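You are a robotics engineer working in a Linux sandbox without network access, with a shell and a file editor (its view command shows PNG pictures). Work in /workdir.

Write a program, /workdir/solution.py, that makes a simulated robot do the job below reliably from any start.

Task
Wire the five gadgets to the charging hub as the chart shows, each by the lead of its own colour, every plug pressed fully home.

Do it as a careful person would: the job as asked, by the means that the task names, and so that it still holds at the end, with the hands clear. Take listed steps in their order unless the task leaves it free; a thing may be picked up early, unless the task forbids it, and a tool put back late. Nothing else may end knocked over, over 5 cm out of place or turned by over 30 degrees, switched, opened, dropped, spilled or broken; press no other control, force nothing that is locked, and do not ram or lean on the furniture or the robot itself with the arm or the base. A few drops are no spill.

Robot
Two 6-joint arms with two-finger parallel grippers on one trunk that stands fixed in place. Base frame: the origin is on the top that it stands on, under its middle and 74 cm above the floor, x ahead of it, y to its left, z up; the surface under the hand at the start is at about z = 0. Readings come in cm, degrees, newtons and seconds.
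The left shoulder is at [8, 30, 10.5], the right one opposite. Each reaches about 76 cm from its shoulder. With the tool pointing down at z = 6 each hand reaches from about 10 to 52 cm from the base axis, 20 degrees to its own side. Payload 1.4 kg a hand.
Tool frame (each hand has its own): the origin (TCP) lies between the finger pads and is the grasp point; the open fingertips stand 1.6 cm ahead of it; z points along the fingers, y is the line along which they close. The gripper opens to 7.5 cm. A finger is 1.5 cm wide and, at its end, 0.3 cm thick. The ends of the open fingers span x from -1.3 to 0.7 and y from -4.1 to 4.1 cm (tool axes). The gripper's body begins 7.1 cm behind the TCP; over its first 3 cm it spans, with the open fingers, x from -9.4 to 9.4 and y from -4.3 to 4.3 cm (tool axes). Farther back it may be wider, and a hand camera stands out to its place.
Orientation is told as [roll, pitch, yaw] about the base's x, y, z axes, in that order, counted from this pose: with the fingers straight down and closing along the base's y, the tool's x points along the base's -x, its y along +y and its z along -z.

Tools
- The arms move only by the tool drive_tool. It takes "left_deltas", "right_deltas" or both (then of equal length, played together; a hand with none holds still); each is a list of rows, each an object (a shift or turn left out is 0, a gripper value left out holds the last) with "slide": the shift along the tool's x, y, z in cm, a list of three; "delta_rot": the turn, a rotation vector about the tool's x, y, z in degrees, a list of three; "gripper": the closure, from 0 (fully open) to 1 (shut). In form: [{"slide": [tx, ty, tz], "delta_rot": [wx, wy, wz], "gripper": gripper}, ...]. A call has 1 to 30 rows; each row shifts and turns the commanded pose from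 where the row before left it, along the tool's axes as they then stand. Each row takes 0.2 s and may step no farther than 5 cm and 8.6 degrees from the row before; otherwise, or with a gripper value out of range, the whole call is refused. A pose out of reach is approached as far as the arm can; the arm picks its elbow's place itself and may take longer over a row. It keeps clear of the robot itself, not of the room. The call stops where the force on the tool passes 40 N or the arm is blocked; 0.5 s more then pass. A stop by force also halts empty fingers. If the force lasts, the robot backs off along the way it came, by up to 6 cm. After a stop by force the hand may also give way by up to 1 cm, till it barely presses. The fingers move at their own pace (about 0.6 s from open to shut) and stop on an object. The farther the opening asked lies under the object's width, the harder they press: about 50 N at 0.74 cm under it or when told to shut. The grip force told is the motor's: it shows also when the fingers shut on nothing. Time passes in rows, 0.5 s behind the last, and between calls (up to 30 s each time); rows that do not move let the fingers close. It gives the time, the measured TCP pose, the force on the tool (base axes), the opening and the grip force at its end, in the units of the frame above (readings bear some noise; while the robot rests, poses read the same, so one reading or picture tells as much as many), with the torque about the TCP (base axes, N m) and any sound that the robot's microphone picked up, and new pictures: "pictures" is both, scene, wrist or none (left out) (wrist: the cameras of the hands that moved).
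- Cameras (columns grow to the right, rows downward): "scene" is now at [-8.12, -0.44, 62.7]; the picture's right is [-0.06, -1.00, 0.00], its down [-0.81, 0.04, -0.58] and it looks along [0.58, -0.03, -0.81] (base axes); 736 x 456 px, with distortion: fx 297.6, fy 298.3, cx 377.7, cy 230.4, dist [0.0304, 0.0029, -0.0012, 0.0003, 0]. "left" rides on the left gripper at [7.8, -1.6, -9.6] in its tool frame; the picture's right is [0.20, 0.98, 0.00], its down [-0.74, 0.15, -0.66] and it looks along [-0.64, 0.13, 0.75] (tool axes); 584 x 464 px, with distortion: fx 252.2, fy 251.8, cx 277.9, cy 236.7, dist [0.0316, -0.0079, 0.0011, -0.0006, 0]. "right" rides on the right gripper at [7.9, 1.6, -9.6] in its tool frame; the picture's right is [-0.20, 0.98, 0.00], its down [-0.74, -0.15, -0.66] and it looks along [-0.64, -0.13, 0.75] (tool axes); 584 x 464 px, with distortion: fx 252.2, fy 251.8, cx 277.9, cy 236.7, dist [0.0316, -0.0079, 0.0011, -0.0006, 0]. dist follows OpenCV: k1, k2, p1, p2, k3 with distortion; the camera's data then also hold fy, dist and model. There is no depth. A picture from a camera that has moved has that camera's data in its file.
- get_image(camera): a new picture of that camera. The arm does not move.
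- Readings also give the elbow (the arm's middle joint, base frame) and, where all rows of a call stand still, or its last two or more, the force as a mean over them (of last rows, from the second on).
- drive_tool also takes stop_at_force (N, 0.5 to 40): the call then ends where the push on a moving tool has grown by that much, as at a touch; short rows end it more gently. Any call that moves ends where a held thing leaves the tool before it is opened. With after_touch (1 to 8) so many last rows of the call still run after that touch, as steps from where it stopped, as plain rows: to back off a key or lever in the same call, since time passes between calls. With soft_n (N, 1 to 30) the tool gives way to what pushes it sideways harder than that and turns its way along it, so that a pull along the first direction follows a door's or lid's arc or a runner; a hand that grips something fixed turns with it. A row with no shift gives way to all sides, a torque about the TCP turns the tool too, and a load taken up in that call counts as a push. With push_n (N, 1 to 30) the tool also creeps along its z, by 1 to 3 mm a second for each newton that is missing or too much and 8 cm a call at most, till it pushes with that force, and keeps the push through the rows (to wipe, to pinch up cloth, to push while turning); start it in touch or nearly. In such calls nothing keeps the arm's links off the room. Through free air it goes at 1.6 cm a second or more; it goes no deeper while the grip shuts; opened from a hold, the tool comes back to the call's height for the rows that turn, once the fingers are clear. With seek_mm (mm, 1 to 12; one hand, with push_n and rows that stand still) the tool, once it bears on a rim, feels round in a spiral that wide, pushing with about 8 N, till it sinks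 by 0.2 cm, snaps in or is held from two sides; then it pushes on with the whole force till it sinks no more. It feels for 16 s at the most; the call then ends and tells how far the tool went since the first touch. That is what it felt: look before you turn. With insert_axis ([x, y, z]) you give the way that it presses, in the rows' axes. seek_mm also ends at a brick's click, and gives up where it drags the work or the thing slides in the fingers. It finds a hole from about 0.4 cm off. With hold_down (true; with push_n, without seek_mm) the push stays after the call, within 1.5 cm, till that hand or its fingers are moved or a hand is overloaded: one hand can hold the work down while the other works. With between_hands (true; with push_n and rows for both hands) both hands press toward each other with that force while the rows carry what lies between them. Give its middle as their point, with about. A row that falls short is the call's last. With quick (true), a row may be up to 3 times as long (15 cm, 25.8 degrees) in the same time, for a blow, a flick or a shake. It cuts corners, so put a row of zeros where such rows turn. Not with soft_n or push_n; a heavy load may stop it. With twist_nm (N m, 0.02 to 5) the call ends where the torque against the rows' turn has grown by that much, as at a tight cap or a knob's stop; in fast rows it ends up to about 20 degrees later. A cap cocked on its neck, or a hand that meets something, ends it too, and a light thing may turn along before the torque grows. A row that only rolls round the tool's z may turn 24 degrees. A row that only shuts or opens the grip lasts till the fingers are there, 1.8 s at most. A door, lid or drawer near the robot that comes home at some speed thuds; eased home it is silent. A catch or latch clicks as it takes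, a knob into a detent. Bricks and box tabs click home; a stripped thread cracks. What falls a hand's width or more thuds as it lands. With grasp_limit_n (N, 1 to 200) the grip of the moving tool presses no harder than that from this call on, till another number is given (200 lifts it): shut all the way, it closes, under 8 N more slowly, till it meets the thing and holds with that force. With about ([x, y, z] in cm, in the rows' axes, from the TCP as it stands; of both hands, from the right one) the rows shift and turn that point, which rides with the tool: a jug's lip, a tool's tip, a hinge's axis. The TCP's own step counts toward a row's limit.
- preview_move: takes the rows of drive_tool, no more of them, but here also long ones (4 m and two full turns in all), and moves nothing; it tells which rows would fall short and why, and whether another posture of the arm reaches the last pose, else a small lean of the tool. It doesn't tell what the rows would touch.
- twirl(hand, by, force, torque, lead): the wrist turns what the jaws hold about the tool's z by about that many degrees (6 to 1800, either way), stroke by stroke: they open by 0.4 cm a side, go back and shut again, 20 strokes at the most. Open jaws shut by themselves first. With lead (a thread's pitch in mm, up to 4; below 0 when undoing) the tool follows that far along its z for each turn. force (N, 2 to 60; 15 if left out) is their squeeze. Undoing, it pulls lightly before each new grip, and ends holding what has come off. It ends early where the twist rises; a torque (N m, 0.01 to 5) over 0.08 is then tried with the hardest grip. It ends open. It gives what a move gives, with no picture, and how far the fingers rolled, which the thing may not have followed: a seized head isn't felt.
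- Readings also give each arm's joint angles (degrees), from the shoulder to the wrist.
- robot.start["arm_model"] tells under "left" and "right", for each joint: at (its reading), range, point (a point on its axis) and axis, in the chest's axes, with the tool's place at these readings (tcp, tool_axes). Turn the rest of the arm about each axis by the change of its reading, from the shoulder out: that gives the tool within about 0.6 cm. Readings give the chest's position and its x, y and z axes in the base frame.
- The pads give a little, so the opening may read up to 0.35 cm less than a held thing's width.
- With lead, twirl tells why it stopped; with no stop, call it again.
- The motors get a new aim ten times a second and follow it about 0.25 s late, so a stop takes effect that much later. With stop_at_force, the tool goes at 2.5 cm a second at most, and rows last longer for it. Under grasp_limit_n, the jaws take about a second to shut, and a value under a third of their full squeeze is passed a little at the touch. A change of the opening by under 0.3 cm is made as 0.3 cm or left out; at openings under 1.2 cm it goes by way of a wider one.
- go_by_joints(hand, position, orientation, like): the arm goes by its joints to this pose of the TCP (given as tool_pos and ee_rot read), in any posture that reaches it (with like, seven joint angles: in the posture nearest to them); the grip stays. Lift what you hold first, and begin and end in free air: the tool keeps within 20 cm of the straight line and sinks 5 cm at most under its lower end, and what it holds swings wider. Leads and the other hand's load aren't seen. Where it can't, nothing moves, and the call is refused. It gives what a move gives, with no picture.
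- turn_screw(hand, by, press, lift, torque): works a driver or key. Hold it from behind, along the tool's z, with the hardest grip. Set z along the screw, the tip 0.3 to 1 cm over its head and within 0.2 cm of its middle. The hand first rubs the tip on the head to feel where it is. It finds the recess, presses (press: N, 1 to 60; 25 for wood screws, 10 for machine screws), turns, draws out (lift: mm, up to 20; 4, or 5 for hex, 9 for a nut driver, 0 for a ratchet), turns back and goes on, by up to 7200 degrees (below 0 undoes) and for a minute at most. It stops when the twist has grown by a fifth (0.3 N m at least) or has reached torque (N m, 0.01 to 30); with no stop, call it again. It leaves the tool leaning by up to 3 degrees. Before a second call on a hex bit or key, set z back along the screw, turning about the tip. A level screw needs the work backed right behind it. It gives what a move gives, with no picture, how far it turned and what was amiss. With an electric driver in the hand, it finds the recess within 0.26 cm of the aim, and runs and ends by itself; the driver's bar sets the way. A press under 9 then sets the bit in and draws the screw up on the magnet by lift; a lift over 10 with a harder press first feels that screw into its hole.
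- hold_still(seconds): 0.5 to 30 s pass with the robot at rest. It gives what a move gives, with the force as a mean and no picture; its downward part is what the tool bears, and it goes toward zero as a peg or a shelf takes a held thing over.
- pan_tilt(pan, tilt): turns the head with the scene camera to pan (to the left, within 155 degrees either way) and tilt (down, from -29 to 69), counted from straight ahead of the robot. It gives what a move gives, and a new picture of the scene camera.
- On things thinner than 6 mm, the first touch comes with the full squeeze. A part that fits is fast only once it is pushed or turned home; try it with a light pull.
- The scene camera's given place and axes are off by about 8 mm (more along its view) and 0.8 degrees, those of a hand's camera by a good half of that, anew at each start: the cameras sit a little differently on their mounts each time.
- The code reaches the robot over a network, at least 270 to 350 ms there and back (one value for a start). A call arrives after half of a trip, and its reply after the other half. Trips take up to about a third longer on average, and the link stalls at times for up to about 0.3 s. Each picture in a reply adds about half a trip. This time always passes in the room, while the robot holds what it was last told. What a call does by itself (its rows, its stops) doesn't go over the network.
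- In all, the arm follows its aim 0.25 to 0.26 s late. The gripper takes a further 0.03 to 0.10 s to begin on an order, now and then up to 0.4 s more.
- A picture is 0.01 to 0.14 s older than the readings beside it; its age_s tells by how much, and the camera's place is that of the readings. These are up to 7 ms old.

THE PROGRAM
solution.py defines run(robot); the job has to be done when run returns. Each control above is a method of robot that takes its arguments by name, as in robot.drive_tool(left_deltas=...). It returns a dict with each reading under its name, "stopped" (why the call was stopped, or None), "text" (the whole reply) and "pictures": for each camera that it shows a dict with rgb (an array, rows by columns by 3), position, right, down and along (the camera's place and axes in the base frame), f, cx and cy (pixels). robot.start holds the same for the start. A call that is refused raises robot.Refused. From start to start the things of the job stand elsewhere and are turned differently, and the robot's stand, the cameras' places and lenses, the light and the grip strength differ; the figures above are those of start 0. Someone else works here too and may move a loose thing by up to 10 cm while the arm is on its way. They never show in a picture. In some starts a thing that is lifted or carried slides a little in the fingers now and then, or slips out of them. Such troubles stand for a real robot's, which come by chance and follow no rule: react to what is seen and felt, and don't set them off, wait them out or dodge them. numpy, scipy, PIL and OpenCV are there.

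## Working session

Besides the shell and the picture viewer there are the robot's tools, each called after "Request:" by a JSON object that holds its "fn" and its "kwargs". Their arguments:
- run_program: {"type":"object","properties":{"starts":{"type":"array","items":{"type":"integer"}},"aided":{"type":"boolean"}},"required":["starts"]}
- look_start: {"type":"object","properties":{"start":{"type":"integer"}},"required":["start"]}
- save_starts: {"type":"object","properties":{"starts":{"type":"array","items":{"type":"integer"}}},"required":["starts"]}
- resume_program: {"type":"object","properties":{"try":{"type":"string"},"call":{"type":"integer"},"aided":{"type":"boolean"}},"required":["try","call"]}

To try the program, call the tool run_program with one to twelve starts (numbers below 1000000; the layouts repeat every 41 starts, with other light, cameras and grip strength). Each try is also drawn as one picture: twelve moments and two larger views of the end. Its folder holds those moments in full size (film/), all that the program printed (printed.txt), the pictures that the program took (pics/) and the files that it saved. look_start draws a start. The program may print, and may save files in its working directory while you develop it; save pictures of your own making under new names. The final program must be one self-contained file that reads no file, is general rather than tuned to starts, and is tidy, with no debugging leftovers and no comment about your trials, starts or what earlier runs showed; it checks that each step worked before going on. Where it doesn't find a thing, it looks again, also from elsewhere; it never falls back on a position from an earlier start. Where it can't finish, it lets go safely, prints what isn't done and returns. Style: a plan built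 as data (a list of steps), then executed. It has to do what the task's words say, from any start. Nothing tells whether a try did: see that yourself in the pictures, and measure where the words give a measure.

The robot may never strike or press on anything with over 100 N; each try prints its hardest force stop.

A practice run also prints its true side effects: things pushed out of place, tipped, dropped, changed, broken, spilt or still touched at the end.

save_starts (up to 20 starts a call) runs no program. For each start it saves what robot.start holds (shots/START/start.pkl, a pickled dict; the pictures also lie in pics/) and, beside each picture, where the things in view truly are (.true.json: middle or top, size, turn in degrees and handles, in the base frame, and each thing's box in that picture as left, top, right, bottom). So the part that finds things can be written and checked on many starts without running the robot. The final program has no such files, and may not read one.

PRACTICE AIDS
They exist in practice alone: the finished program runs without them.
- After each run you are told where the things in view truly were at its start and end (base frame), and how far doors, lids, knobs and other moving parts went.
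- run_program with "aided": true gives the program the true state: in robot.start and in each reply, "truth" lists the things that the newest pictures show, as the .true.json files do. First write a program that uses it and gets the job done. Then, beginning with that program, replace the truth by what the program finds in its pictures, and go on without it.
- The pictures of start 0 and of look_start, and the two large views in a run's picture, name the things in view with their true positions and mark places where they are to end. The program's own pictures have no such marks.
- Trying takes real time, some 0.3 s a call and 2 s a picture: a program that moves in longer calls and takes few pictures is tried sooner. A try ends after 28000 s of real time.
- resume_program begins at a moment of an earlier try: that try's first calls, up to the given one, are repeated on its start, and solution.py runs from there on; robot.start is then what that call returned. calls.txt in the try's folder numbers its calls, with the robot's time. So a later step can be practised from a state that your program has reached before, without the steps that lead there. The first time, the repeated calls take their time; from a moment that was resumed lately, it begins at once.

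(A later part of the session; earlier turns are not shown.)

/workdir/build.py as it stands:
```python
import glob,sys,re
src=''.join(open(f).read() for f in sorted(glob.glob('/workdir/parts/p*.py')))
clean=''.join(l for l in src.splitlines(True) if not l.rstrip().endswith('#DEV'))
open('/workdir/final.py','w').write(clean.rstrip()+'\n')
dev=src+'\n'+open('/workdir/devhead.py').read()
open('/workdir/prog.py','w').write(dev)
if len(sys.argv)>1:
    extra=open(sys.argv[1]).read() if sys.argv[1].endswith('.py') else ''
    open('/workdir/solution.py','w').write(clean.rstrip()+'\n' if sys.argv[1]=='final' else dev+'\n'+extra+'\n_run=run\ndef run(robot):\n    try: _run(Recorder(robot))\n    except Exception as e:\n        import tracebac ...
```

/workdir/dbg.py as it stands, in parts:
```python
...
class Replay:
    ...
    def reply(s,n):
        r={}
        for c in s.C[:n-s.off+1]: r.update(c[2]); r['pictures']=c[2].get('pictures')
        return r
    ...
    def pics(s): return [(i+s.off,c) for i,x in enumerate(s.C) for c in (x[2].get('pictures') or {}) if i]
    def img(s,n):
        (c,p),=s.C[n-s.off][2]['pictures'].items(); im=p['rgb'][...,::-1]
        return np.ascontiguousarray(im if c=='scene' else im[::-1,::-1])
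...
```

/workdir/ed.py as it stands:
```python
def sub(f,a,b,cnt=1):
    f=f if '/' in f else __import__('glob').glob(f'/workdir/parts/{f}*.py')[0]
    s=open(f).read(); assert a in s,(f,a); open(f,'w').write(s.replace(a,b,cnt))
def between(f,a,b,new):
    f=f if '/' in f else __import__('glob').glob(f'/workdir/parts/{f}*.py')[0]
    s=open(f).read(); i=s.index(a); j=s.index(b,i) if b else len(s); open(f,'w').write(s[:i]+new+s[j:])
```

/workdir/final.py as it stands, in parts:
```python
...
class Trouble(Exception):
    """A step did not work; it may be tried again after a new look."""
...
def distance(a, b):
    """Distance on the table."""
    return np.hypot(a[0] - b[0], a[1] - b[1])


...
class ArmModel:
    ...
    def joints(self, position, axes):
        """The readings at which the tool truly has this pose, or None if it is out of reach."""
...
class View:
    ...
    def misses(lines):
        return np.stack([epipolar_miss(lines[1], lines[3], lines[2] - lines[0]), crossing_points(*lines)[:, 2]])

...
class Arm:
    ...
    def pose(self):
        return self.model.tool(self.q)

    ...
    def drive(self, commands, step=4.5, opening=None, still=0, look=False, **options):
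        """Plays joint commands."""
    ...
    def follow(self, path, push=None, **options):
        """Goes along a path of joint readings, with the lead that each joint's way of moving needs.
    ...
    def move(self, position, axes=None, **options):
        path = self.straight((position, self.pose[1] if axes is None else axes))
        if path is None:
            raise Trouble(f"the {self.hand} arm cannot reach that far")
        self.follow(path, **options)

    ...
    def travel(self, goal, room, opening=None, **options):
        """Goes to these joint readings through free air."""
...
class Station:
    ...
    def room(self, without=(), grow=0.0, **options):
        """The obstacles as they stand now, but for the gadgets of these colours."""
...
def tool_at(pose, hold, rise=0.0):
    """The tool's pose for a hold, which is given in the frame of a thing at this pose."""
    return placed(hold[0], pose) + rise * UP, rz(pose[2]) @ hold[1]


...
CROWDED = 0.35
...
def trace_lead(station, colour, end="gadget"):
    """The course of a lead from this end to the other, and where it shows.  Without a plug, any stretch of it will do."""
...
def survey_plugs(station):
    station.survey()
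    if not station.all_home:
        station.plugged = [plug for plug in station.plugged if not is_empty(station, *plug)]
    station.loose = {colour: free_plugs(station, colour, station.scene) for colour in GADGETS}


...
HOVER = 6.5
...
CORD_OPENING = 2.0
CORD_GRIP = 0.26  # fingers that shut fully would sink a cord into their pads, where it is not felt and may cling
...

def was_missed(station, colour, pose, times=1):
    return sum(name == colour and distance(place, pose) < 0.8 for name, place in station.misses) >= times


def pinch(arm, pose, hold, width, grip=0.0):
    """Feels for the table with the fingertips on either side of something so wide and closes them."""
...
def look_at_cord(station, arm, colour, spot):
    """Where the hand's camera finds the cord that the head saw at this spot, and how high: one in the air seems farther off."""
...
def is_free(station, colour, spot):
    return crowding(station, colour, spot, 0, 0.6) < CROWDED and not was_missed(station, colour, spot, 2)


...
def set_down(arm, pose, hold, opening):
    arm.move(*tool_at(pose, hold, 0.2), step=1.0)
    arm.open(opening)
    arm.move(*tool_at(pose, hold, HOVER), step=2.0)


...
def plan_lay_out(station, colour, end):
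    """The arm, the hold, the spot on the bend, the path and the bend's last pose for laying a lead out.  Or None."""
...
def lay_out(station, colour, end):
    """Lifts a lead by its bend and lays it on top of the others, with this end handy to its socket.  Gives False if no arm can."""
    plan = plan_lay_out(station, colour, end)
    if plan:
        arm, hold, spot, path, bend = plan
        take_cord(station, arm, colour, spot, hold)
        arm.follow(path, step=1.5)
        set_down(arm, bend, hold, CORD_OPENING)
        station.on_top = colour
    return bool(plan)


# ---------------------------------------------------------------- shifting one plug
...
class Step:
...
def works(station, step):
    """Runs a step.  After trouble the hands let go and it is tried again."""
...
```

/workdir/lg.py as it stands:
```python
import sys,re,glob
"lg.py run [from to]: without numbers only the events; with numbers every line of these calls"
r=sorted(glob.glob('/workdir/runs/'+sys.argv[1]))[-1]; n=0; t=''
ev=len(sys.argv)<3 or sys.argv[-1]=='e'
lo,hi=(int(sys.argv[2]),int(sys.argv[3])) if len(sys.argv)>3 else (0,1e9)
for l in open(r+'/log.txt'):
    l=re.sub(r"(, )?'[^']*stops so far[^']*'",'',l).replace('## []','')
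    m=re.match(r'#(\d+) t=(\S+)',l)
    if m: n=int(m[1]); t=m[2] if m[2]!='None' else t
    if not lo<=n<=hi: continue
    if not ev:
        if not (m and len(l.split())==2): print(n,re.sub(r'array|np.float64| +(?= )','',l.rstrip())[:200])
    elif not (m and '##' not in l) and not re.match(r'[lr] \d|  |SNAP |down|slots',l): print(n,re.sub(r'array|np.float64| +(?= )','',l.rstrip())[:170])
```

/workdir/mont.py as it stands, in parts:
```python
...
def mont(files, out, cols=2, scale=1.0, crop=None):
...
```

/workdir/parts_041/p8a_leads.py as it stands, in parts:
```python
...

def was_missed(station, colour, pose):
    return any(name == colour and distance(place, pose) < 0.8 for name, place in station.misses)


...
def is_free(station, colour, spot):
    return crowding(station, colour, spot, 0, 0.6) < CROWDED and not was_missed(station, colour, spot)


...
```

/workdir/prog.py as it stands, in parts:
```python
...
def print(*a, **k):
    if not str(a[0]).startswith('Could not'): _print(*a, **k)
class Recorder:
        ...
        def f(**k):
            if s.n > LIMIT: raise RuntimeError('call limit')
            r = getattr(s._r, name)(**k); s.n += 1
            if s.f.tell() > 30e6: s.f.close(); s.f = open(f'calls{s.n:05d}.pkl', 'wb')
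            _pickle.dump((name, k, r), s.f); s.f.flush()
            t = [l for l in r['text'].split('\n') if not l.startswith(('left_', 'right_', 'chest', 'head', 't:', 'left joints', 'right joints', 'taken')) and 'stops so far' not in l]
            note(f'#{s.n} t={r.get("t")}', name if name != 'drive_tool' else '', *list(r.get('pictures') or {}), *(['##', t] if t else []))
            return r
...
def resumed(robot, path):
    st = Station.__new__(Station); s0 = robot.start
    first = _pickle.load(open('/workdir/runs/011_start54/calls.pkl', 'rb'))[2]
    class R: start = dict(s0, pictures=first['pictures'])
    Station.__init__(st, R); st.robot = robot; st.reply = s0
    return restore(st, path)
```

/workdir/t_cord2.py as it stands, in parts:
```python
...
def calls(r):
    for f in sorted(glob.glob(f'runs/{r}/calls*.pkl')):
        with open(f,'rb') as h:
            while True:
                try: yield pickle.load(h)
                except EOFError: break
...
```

```bash
cd /workdir && cat > x.py <<'E'
def run(robot):
    station = resumed(robot, '/workdir/runs/041_start314/state82.pkl')
    station.misses *= 2
    survey_plugs(station)
    arm, hold, spot, path, bend = plan_lay_out(station, "white", "gadget")
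    def rd(): return (np.round(arm.pose[0], 2).tolist(), arm.opening, station.reply[arm.hand + "_gripper_force"], bool(station.reply["stopped"]))
    shut = arm.shut
    def shut2(g):
        arm.drive([], look=True)
        shut(g)
    arm.shut = shut2
    for rep in range(4):
        arm.travel(arm.model.joints(*tool_at(spot, hold, HOVER)), station.room(), opening=CORD_OPENING, look=True)
        spot, height = look_at_cord(station, arm, "white", spot)
        pinch(arm, spot, hold, 0.4, CORD_GRIP)
        out = [rd()]
        with contextlib.suppress(Trouble): arm.move(*tool_at(spot, hold, 1.0), step=1.0, look=True)
        out.append(rd())
        print(out)
        with contextlib.suppress(Trouble): set_down(arm, spot, hold, CORD_OPENING)
E
python3 build.py x.py
python3 - <<'E'
from dbg import *
import subprocess
for r in sorted(glob.glob('runs/041_*')):
    if '289' in r or '316' in r: continue
    R=Replay(r[5:])
    ev=subprocess.run(['python3','lg.py',r[5:]],capture_output=True,text=True).stdout.split('\n')
    hand=None;s=''
    for l in ev:
        if ' LAY ' in l or ' TUG ' in l: hand='left' if ' left ' in l else 'right'; c=l.split()[1][0]+l.split()[2][0]
        if 'cord held' in l:
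            n=int(l.split()[0]); f=[]
            while R.calls[n][2][hand+'_width']<1: f.append(R.calls[n][2][hand+'_gripper_force']); n+=1
            s+=f' {c}{[round(x) for x in f]}'
    print(r[5:],s)
E
```

```text
Traceback (most recent call last):
  File "<stdin>", line 12, in <module>
AttributeError: 'Replay' object has no attribute 'calls'
```

Request:
{"fn": "resume_program", "kwargs": {"try": "runs/041_start314", "call": 82}}

```text
start 314: the program ran to its end; ended at 283 s after 44 calls; force stops 0; side effects: none; picture: runs/045_start314/film.png
truly, at the start (base frame, cm): red lead middle [31.8, 32.4, 0.2]; red wide plug middle [32.7, 42.1, 0.5], turned 32.0 degrees; red small plug middle [36.5, 44.5, 0.6], turned 32.0 degrees; blue lead middle [30.2, 16.8, 0.2]; blue wide plug middle [30.9, 26.9, 0.5], turned -17.0 degrees; blue small plug middle [35.1, 25.5, 0.5], turned -17.0 degrees; white lead middle [35.8, -1.8, 0.2]; white wide plug middle [33.6, 8.1, 0.5], turned 0.0 degrees; white small plug middle [38.0, 8.0, 0.5], turned 0.0 degrees; yellow lead middle [24.3, -31.2, 0.4]; yellow wide plug middle [18.7, -18.3, 0.5], turned 15.0 degrees; yellow small plug middle [23.0, -17.2, 0.6], turned 14.0 degrees; green lead middle [28.1, -24.6, 0.3]; green wide plug middle [31.4, -10.1, 0.5], turned -21.0 degrees; green small plug middle [35.5, -11.6, 0.5], turned -21.0 degrees; pocket radio middle [44.1, 33.7, 4.3], turned -99.0 degrees
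truly, at the end (base frame, cm): red lead middle [31.8, 32.4, 0.2]; red wide plug middle [32.7, 42.1, 0.5], turned 32.0 degrees; red small plug middle [36.5, 44.5, 0.6], turned 32.0 degrees; blue lead middle [30.2, 16.8, 0.2]; white lead middle [35.4, -2.0, 0.2]; white wide plug middle [33.1, 7.4, 0.5], turned -7.0 degrees; white small plug middle [38.0, 8.1, 0.5], turned -2.0 degrees; yellow lead middle [24.3, -31.2, 0.4]; yellow wide plug middle [18.7, -18.3, 0.5], turned 15.0 degrees; yellow small plug middle [23.0, -17.2, 0.6], turned 14.0 degrees; green lead middle [28.1, -24.6, 0.3]; green wide plug middle [31.4, -10.1, 0.5], turned -21.0 degrees; green small plug middle [35.5, -11.6, 0.5], turned -21.0 degrees; wifi router middle [48.2, -11.4, 7.3], turned -89.0 degrees; emergency lantern middle [47.4, -22.6, 7.5], turned -90.0 degrees; mosquito trap middle [47.1, -34.0, 6.8], turned -90.0 degrees
[([34.19, -8.36, 1.7], 0.32, 6.8, False), ([34.12, -8.06, 2.21], 0.32, 6.5, False)]
[([34.35, -8.42, 1.71], 0.32, 6.0, False), ([34.21, -8.22, 2.79], 0.32, 5.7, False)]
[([34.21, -8.41, 1.67], 0.32, 5.8, False), ([34.23, -8.26, 2.68], 0.32, 5.6, False)]
[([34.1, -8.45, 1.73], 0.32, 4.7, False), ([34.18, -8.17, 2.51], 0.32, 4.7, False)]
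```

```bash
cd /workdir && python3 - <<'E'
from dbg import *
R=Replay('045_start314')
ims=[cv2.resize(R.img(i)[150:380,160:420],None,fx=2,fy=2,interpolation=cv2.INTER_CUBIC) for i,c in R.pics() if c=='right']
mont(ims,'v/a.png',3,0.9)
E
```

```text
Traceback (most recent call last):
  File "<stdin>", line 4, in <module>
  File "/workdir/mont.py", line 9, in mont
    h=max(i.shape[0] for i in ims); w=max(i.shape[1] for i in ims)
ValueError: max() iterable argument is empty
```

View /workdir/v/a.png

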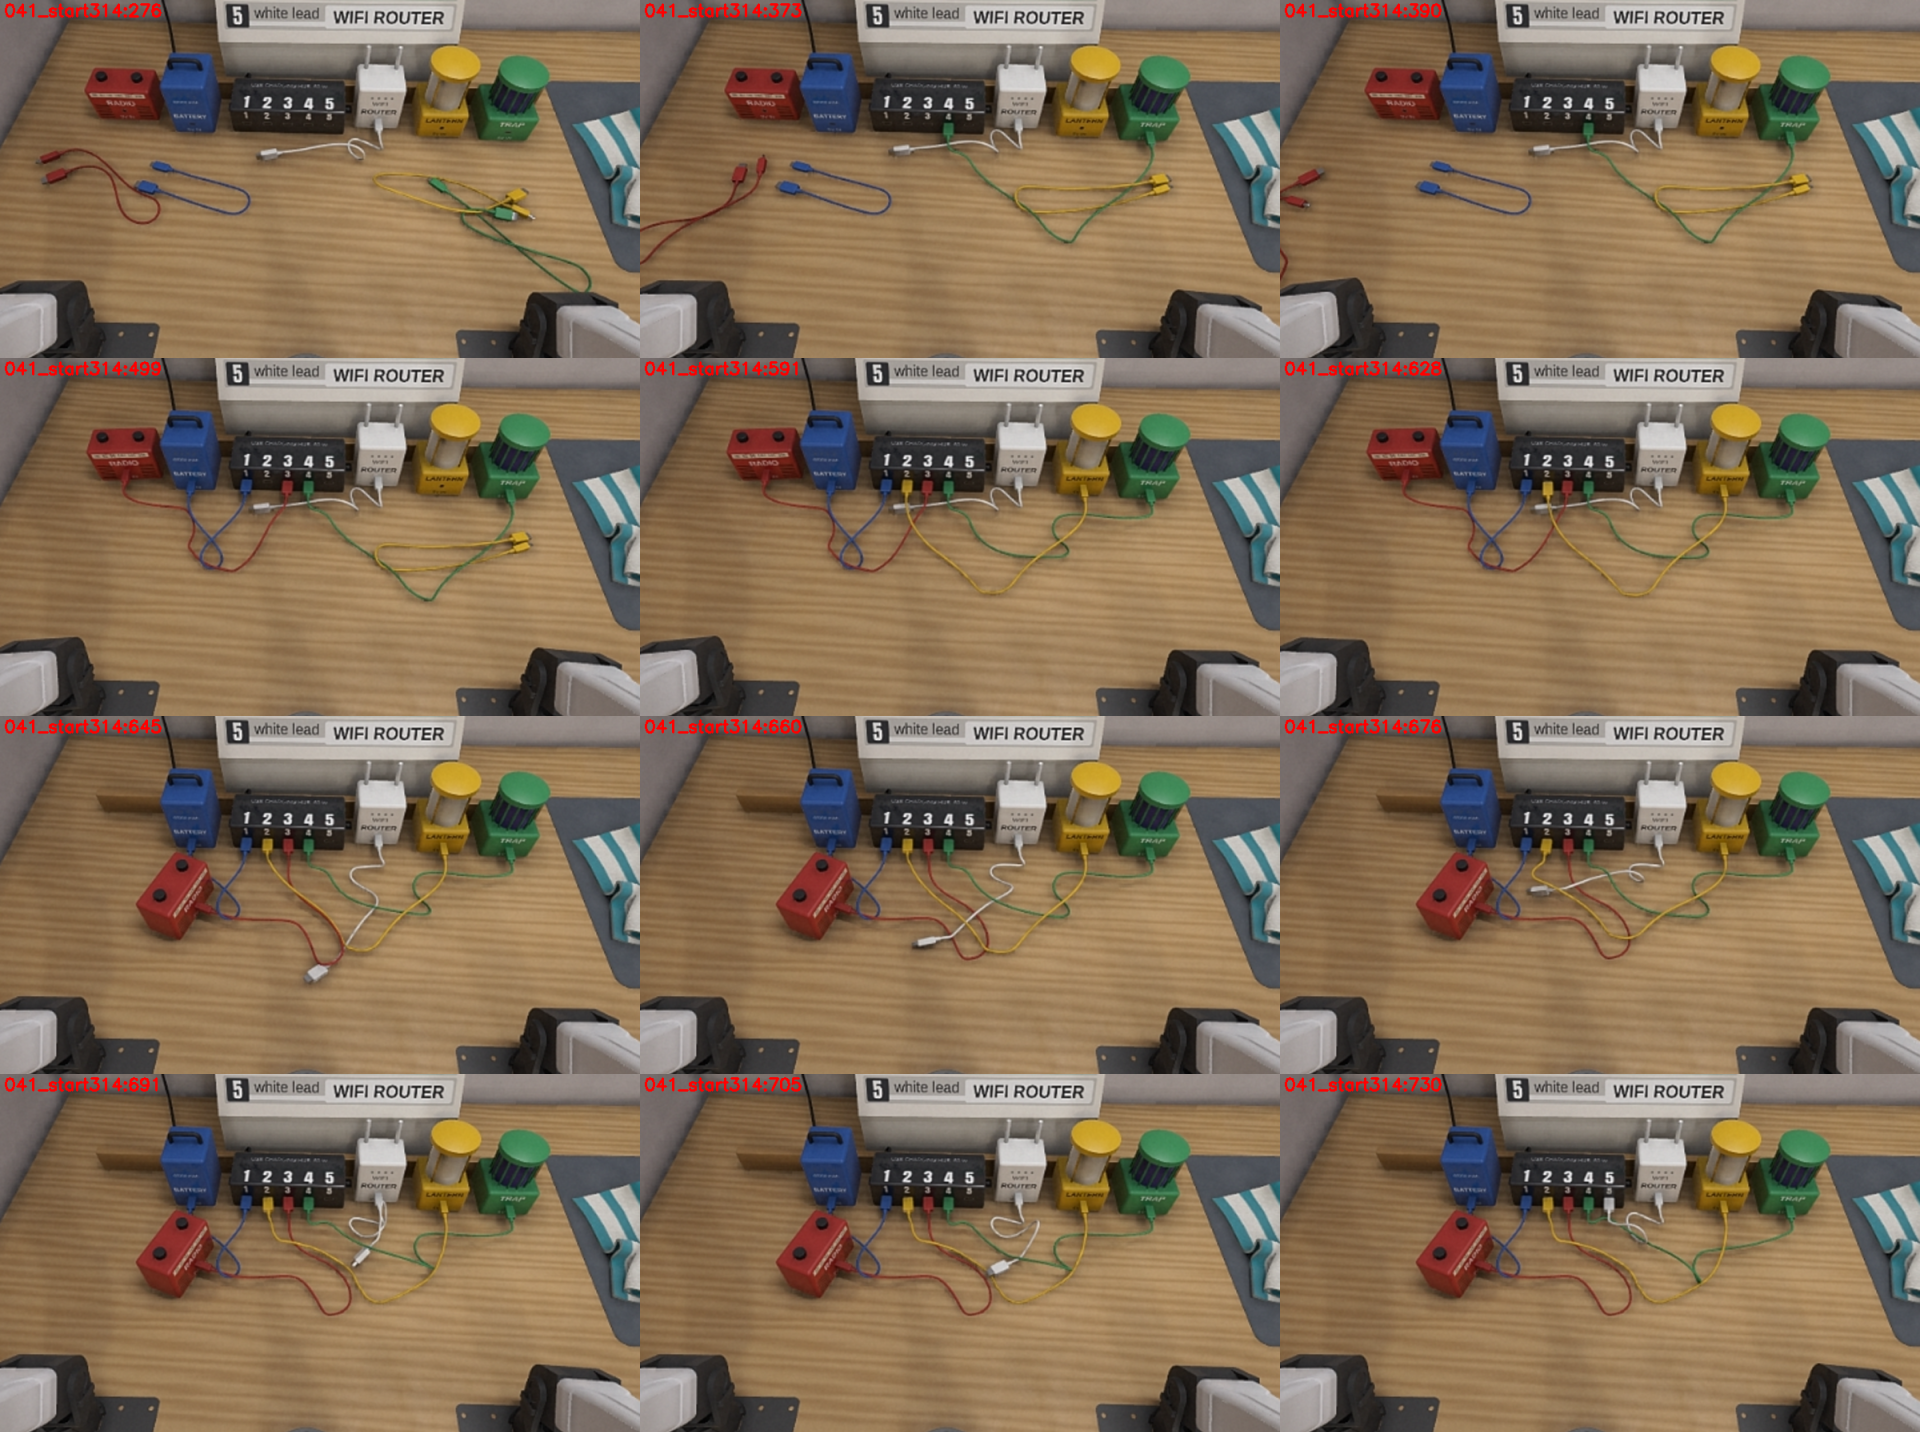

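```bash
cd /workdir && ls -d runs/04[4-9]*; cat dbg.py | head -50; grep -v "^#" runs/045_start314/log.txt | grep -v "gadget [a-z]* \[\|plugs " | head -32
```

```text
runs/044_start314
runs/045_start314
from prog import *; from ds import *; from mont import mont
import glob,os
np.set_printoptions(precision=2,suppress=True,linewidth=200)
class Replay:
    "station at a given call of a recorded run"
    def __init__(s,run):
        s.run=sorted(glob.glob('/workdir/runs/'+run))[-1]; s.C=calls(s.run)
        s.snaps=sorted(int(re.findall(r'state(\d+)',f)[0]) for f in glob.glob(s.run+'/state*.pkl'))
        first=[int(m[1]) for l in open(s.run+'/log.txt') if (m:=re.match(r'#(\d+) ',l))][0]; s.off=first-1
    def reply(s,n):
        r={}
        for c in s.C[:n-s.off+1]: r.update(c[2]); r['pictures']=c[2].get('pictures')
        return r
    def at(s,n):
        class R: start=s.reply(n); Refused=Exception
        k=max(x for x in s.snaps if x<=n); return resumed(R,f'{s.run}/state{k}.pkl')
    def pics(s): return [(i+s.off,c) for i,x in enumerate(s.C) for c in (x[2].get('pictures') or {}) if i]
    def img(s,n):
        (c,p),=s.C[n-s.off][2]['pictures'].items(); im=p['rgb'][...,::-1]
        return np.ascontiguousarray(im if c=='scene' else im[::-1,::-1])
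    def look(s,n):
        st=s.at(n); (c,p),=st.reply['pictures'].items()
        if c=='scene': return st,None,View(p,st.head.camera(p)),None
        arm=st.arms[c=='right']; return (st,arm,*arm.look())
def gray(x): return np.dstack([np.clip(x*255,0,255).astype(np.uint8)]*3)
def flip(x): return np.ascontiguousarray(x[::-1,::-1])
SNAP 82
l 10 [32.42 30.03 32.26] [-0.2  0.3  0.8  0.4 -0.3  0.2] [-0.1  0.4  1. ] 6.5
l 13 [34.33 -8.19  8.18] [-0.3  1.1 -1.3  0.2 -0.4 -0.4] [-2.7  3.4 -1. ] 1.95
cord [0. 0. 0.] -0.0 0.0 1.0 1.0
l 3 [34.21 -8.34  3.38] [-0.2  1.   0.3 -0.2 -0.3 -0.3] [-0.9 -0.6  2.1] 1.95
l 4 [34.2  -8.2   1.69] [ 0.   1.2  0.6 -0.8  0.4  0.3] [-0.1 -1.2  6.5] 1.95
down [-0.02  0.08 -0.06] [-0.1 -1.2  6.5]
l 1 [34.21 -8.21  1.77] [ 0.   1.3  0.6 -0.8  0.4  0.3] [ 0.5 -1.6  6.4] 1.95
l 1 [34.19 -8.36  1.7 ] [ 0.   1.2  0.6 -0.5 -0.   0.1] [-0.1 -0.5  2.3] 0.32
width 0.32 0.4
l 5 [34.12 -8.06  2.21] [ 0.1 -0.5 -1.6  1.1 -0.3 -0.2] [-0.6  1.  -0.6] 0.32
l 2 [34.15 -8.17  1.84] [ 0.   0.3 -0.2 -0.   0.3  0.4] [ 1.4 -1.4  0.9] 0.32
l 1 [34.17 -8.2   1.8 ] [ 0.   0.3 -0.3  0.2  0.3  0.3] [ 1.3 -1.4  1. ] 2.02
l 4 [34.19 -8.19  7.77] [ 0.1  0.2 -1.1  0.6 -0.3 -0.2] [-3.   4.6 -2.5] 2.02
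l 2 [34.26 -8.3   7.91] [-0.  -1.2  0.3 -0.3  0.1  0.2] [ 1.4 -1.9  0.5] 2.02
cord [0. 0. 0.] -0.0 0.0 1.0 1.0
l 3 [34.24 -8.46  3.75] [-0.1  0.3  1.  -0.9 -0.2  0.2] [ 0.1  0.6 -0.5] 2.02
l 1 [34.39 -8.39  3.62] [ 0.4 -0.2  0.9 -0.7  0.4  0.2] [-0.1 -0.6  0. ] 2.02
l 1 [34.16 -8.21  3.31] [ 0.1  0.5  0.6 -0.1  0.2  0.1] [ 0.8 -0.6  0.9] 2.02
l 3 [34.3  -8.35  1.71] [ 0.   0.6  1.1 -1.  -0.3 -0.1] [ 0.4 -0.1  6.4] 1.98
down [ 0.07 -0.07 -0.03] [ 0.4 -0.1  6.4]
l 1 [34.27 -8.32  1.7 ] [ 0.   0.6  1.1 -1.1 -0.3 -0.1] [-0.9  0.2  5.8] 1.98
l 1 [34.35 -8.42  1.71] [ 0.   0.8  0.7 -0.4 -0.3 -0.1] [-1.4 -0.2  3.9] 0.32
width 0.32 0.4
l 5 [34.21 -8.22  2.79] [ 0.1 -0.4 -1.6  1.  -0.   0.4] [ 0.3 -0.1 -1.2] 0.32
l 3 [34.23 -8.27  2.25] [ 0.   1.2  0.2 -0.4 -0.  -0.1] [-0.5 -0.6  1.1] 0.32
l 1 [34.11 -8.25  2.  ] [ 0.1  1.  -0.  -0.3 -0.  -0. ] [ 0.6 -1.2  0.7] 2.02
l 4 [34.4  -8.25  8.29] [ 0.1  0.7 -0.7  0.6 -0.   0.5] [-2.1  3.4 -1.7] 2.02
l 2 [34.23 -8.43  8.06] [-0.2 -0.6  0.2 -0.  -0.   0.1] [ 1.8 -2.8  1.2] 2.02
cord [0. 0. 0.] -0.0 0.0 1.0 1.0
l 3 [34.22 -8.11  3.31] [ 0.1  0.7  0.3 -0.5 -0.1 -0.1] [-0.5  1.6  0.6] 2.02
l 1 [34.1  -8.37  3.37] [-0.1  0.2 -0.5 -0.3 -0.1  0.2] [-2.5  3.  -0.4] 2.02
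```

```bash
cd /workdir && sed -i 's/    arm, hold, spot, path, bend = plan_lay_out(station, "white", "gadget")/    spot = hairpin(station, "white")[0][0]\n    arm, hold = next(g for g in grips(station, spot, 0, tilts=(0,)) if g[0].hand == "right")/; s/range(4)/range(6)/' x.py && python3 build.py x.py
python3 - <<'E'
from dbg import *
import subprocess
for r in sorted(glob.glob('runs/041_*'))+['runs/044_start314']:
    if '289' in r or '316' in r: continue
    R=Replay(r[5:])
    ev=subprocess.run(['python3','lg.py',r[5:]],capture_output=True,text=True).stdout.split('\n')
    hand=None;s=''
    for l in ev:
        if ' LAY ' in l or ' TUG ' in l: hand='left' if ' left ' in l else 'right'; c=l.split()[1][0]+l.split()[2][0]
        if 'cord held' in l:
            n=int(l.split()[0])-R.off; f=[]
            while R.C[n][2][hand+'_width']<1: f.append(R.C[n][2][hand+'_gripper_force']); n+=1
            s+=f' {c}{[round(x) for x in f]}'.replace(', ',',')
    print(r[5:],s)
E
```

```text
041_start291  Lg[6,6,6,7,6,7] Lg[6,5,4,5,5] Ly[6,6,5,6,6]
041_start292  Lb[6,5,6,6] Lb[6,6,6,6,7] Lb[5,4,5,5] Ly[7,6,7,7,6] Tr[5,6,5] Tr[7,7,8]
041_start294  Lg[6,6,7,6,7] Lw[6,6,6,6,7] Lb[7,7,7,7,7] Lr[8,8,7,8,7] Lr[7,8,7,7,7]
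041_start300  Lg[3,3,3,3,4,3] Lb[6,6,5,5] Ly[7,6,7,6,6] Tr[6,7,7]
041_start302  Lb[7,7,6,6,7] Lb[6,5,6,5] Lg[7,6,6,5,6,6] Ly[6,6,6,6,6,6] Ly[5,5,4,5,4] Lr[6,6,6,7,6] Lw[6,6,7,6,6] Lw[5,5,5,4]
041_start313  Lw[9,8,8,9] Lw[6,6,6,7] Lb[6,5,5,5] Lg[4,5,4,4,4,4] Lg[5,4,4,5,5,4] Lg[5,5,5,5,5] Ly[6,6,6,6,7] Ly[6,6,6,6,5] Lr[7,7,7,7,7]
041_start314  Lw[0] Lg[6,6,6,7,7] Lr[6,6,6,6,6,6] Lr[4,4,4,4,4] Ly[5,5,6,6,6]
041_start319  Tg[5,5,6] Ly[5,5,5,5,5,5] Lw[7,8,8,8] Lr[6,7,6,6,6]
041_start322  Lg[8,8,7,8,8] Lb[8,8,7,8] Lw[7,7,7,7] Tw[8,8,8] Ly[7,6,6,6,7,6] Ly[6,6,6,6,6] Lr[8,8,8,8,7]
041_start326  Ly[7,7,7,7,7] Ly[5,6,5,6,5] Lg[7,6,6,6,6] Lb[53,7,6,6] Tb[6,6,6] Lr[6,5,6,6,6]
044_start314  Lw[0] Lw[54,0,0,0]
```

Request:
{"fn": "resume_program", "kwargs": {"try": "runs/041_start314", "call": 82}}

```text
start 314: the program ran to its end; ended at 214 s after 1 calls; force stops 0; side effects: none; picture: runs/046_start314/film.png
truly, at the start (base frame, cm): red lead middle [31.8, 32.4, 0.2]; red wide plug middle [32.7, 42.1, 0.5], turned 32.0 degrees; red small plug middle [36.5, 44.5, 0.6], turned 32.0 degrees; blue lead middle [30.2, 16.8, 0.2]; blue wide plug middle [30.9, 26.9, 0.5], turned -17.0 degrees; blue small plug middle [35.1, 25.5, 0.5], turned -17.0 degrees; white lead middle [35.8, -1.8, 0.2]; white wide plug middle [33.6, 8.1, 0.5], turned 0.0 degrees; white small plug middle [38.0, 8.0, 0.5], turned 0.0 degrees; yellow lead middle [24.3, -31.2, 0.4]; yellow wide plug middle [18.7, -18.3, 0.5], turned 15.0 degrees; yellow small plug middle [23.0, -17.2, 0.6], turned 14.0 degrees; green lead middle [28.1, -24.6, 0.3]; green wide plug middle [31.4, -10.1, 0.5], turned -21.0 degrees; green small plug middle [35.5, -11.6, 0.5], turned -21.0 degrees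; pocket radio middle [44.1, 33.7, 4.3], turned -99.0 degrees
truly, at the end (base frame, cm): red lead middle [31.8, 32.4, 0.2]; red wide plug middle [32.7, 42.1, 0.5], turned 32.0 degrees; red small plug middle [36.5, 44.5, 0.6], turned 32.0 degrees; blue lead middle [30.2, 16.8, 0.2]; blue wide plug middle [30.9, 26.9, 0.5], turned -17.0 degrees; blue small plug middle [35.1, 25.5, 0.5], turned -17.0 degrees; white lead middle [35.8, -1.8, 0.2]; white wide plug middle [33.6, 8.1, 0.5], turned 0.0 degrees; white small plug middle [38.0, 7.9, 0.5], turned 1.0 degrees; yellow lead middle [24.3, -31.2, 0.4]; yellow wide plug middle [18.7, -18.3, 0.5], turned 15.0 degrees; yellow small plug middle [23.0, -17.2, 0.6], turned 14.0 degrees; green lead middle [28.1, -24.6, 0.3]; green wide plug middle [31.4, -10.1, 0.5], turned -21.0 degrees; green small plug middle [35.5, -11.6, 0.5], turned -21.0 degrees
CRASH StopIteration()
```

```bash
cd /workdir && python3 - <<'E'
from dbg import *
R=Replay('046_start314')
ims=[cv2.resize(R.img(i)[150:380,160:420],None,fx=2,fy=2,interpolation=cv2.INTER_CUBIC) for i,c in R.pics() if c=='right']
mont(ims,'v/a.png',6,0.6)
E
```

```text
Traceback (most recent call last):
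  File "<stdin>", line 4, in <module>
  File "/workdir/mont.py", line 9, in mont
    h=max(i.shape[0] for i in ims); w=max(i.shape[1] for i in ims)
ValueError: max() iterable argument is empty
```

View /workdir/v/a.png

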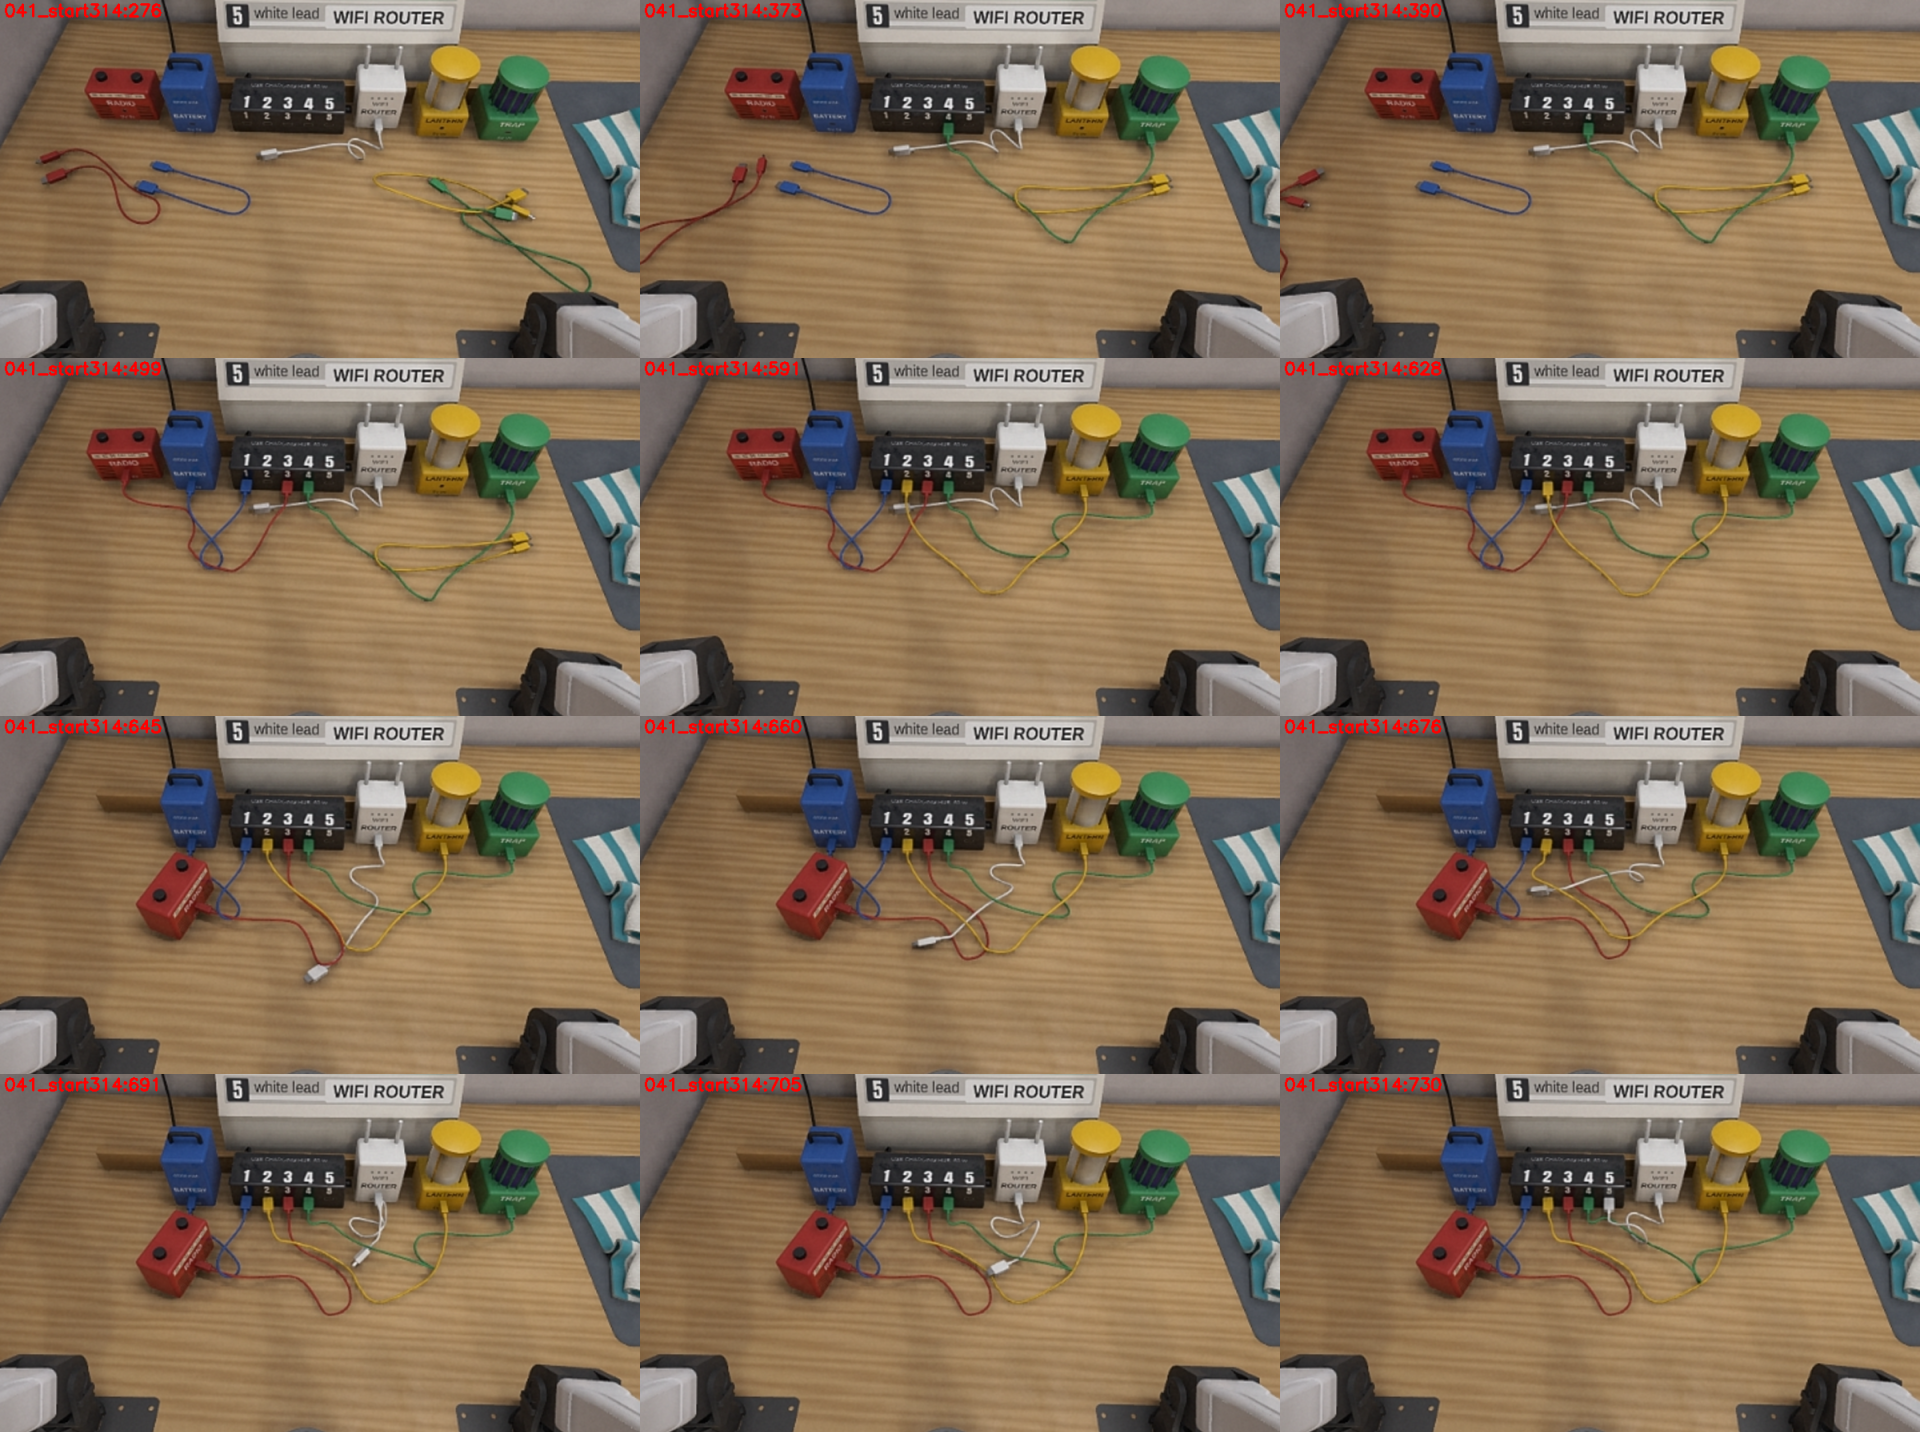

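```bash
cd /workdir && python3 - <<'E'
from ed import *
sub('p8a','''def was_missed(station, colour, pose, times=1):
    return sum(name == colour and distance(place, pose) < 0.8 for name, place in station.misses) >= times''','''def was_missed(station, colour, pose):
    return any(name == colour and distance(place, pose) < 0.8 for name, place in station.misses)''')
sub('p8a','''< CROWDED and not was_missed(station, colour, spot, 2)''','''< CROWDED and not was_missed(station, colour, spot)''')
sub('p8a','''        arm.follow(path, step=1.5)
        set_down(arm, bend, hold, CORD_OPENING)
''','''        arm.follow(path, step=1.5)
        if not arm.squeezes:
            station.misses.append((colour, spot))
            raise Trouble(f"the {colour} cord has slipped")
        set_down(arm, bend, hold, CORD_OPENING)
''')
E
cat > x.py <<'E'
def run(robot):
    station = resumed(robot, '/workdir/runs/041_start314/state82.pkl')
    survey_plugs(station)
    course = trace_lead(station, "white")[0]
    station.misses += [("white", p) for p in course[11:22]]
    for end in ("gadget", "hub"):
        print(works(station, Step("x", connect, ("white", end))))
    survey_plugs(station)
E
python3 build.py x.py
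```

```text
(no output)
```

Request:
{"fn": "resume_program", "kwargs": {"try": "runs/041_start314", "call": 82}}

```text
start 314: the program ran to its end; ended at 684 s after 192 calls; force stops 0; side effects: none; picture: runs/047_start314/film.png
truly, at the start (base frame, cm): red lead middle [31.8, 32.4, 0.2]; red wide plug middle [32.7, 42.1, 0.5], turned 32.0 degrees; red small plug middle [36.5, 44.5, 0.6], turned 32.0 degrees; blue lead middle [30.2, 16.8, 0.2]; blue wide plug middle [30.9, 26.9, 0.5], turned -17.0 degrees; blue small plug middle [35.1, 25.5, 0.5], turned -17.0 degrees; white lead middle [35.8, -1.8, 0.2]; white wide plug middle [33.6, 8.1, 0.5], turned 0.0 degrees; white small plug middle [38.0, 8.0, 0.5], turned 0.0 degrees; yellow lead middle [24.3, -31.2, 0.4]; yellow wide plug middle [18.7, -18.3, 0.5], turned 15.0 degrees; yellow small plug middle [23.0, -17.2, 0.6], turned 14.0 degrees; green lead middle [28.1, -24.6, 0.3]; green wide plug middle [31.4, -10.1, 0.5], turned -21.0 degrees; green small plug middle [35.5, -11.6, 0.5], turned -21.0 degrees; pocket radio middle [44.1, 33.7, 4.3], turned -99.0 degrees
truly, at the end (base frame, cm): red lead middle [31.8, 32.4, 0.2]; red wide plug middle [32.7, 42.1, 0.5], turned 32.0 degrees; red small plug middle [36.5, 44.5, 0.6], turned 32.0 degrees; blue lead middle [30.2, 16.8, 0.2]; blue wide plug middle [30.9, 26.9, 0.5], turned -17.0 degrees; blue small plug middle [35.1, 25.5, 0.5], turned -17.0 degrees; white lead middle [35.4, -7.5, 3.3]; white wide plug middle [42.0, -2.7, 2.9], turned 90.0 degrees; white small plug middle [43.5, -11.4, 2.9], turned -89.0 degrees; yellow lead middle [24.4, -31.2, 0.4]; yellow wide plug middle [18.7, -18.3, 0.5], turned 15.0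 degrees; yellow small plug middle [23.0, -17.2, 0.6], turned 14.0 degrees; green lead middle [28.3, -24.6, 0.3]; green wide plug middle [31.4, -10.0, 0.5], turned -19.0 degrees; green small plug middle [37.8, -12.6, 0.5], turned -36.0 degrees
True
True
```

```bash
cd /workdir; for r in 047; do python3 lg.py ${r}_start314 | cut -c1-130 | grep -v "spiral\|press \|eased\|face \|touch\|weight\|go_by\|pan_tilt\|close look\| held \["; echo; done
```

```text
83 STEP x
84 STATE white [38.15 9.09 85.97] True 0.11 True False [33.81 9.36 86.4 ]
84 TUG white gadget [38.15 9.09 85.97] [ 37.86 3.9 454.97] [-10.72 -9. 0. ] left [ 0. 0. -1.]
86 cord [0.1 0.01 0. ] -0.1 0.0 1.0 0.79
92 width 0.32 0.4
93 cord held 0.32 7.5
101 STATE white [ 23.63 -0.22 129.45] True 0.1 True True [33.53 8.1 84.09]
101 TUG white gadget [ 23.63 -0.22 129.45] [ 26.94 -4.23 489.45] [ 1.74 -9.85 0. ] right [ 0. 0. -1.]
103 cord [0. 0. 0.] -0.0 0.0 1.0 1.0
109 width 0.29 0.4
110 cord held 0.29 7.4
118 RELAY white gadget [ 23.97 -11.94 156.31] [29.24 -5.94 75. ] left [-0.05 -0. 1.66] [-0.67 0. -0.74]
125 width 1.31 1.4
134 TAKE white gadget [28.25 -5.42 90.57] right
142 width 1.31 1.4
153 #153 t=394.5 ## ['heard: snap']
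156 STEP x
160 TAKE white hub [34.35 4.5 94.04] right
166 width 0.93 1.8
166 STRETCH [ 35.24 16.5 105. ]
175 TAKE white hub [40.26 8.67 64.17] right
181 width 0.93 1.8
181 STRETCH [ 20.24 2.67 105. ]
190 TAKE white hub [ 20.46 1.8 153.04] right
192 TROUBLE the white plug lies otherwise than it seemed
194 STEP x
198 TAKE white hub [ 19.08 2.46 146.46] right
204 width 0.93 1.8
204 STRETCH [ 23.24 14.46 105. ]
213 TAKE white hub [ 29.52 8.99 114.07] right
221 width 0.9 1.8
221 STRETCH [ 35.24 14.99 105. ]
230 TAKE white hub [37.57 10.37 66.91] right
237 width 0.93 1.8
237 STRETCH [ 35.24 -25.63 -45. ]
247 TAKE white hub [ 35.23 -24.75 -31.34] right
255 width 1.7 1.8
263 straightened 53.81931919739418 [ 0.23 -0.03 0.23]
267 #267 t=669.1 ## ['heard: snap']
```

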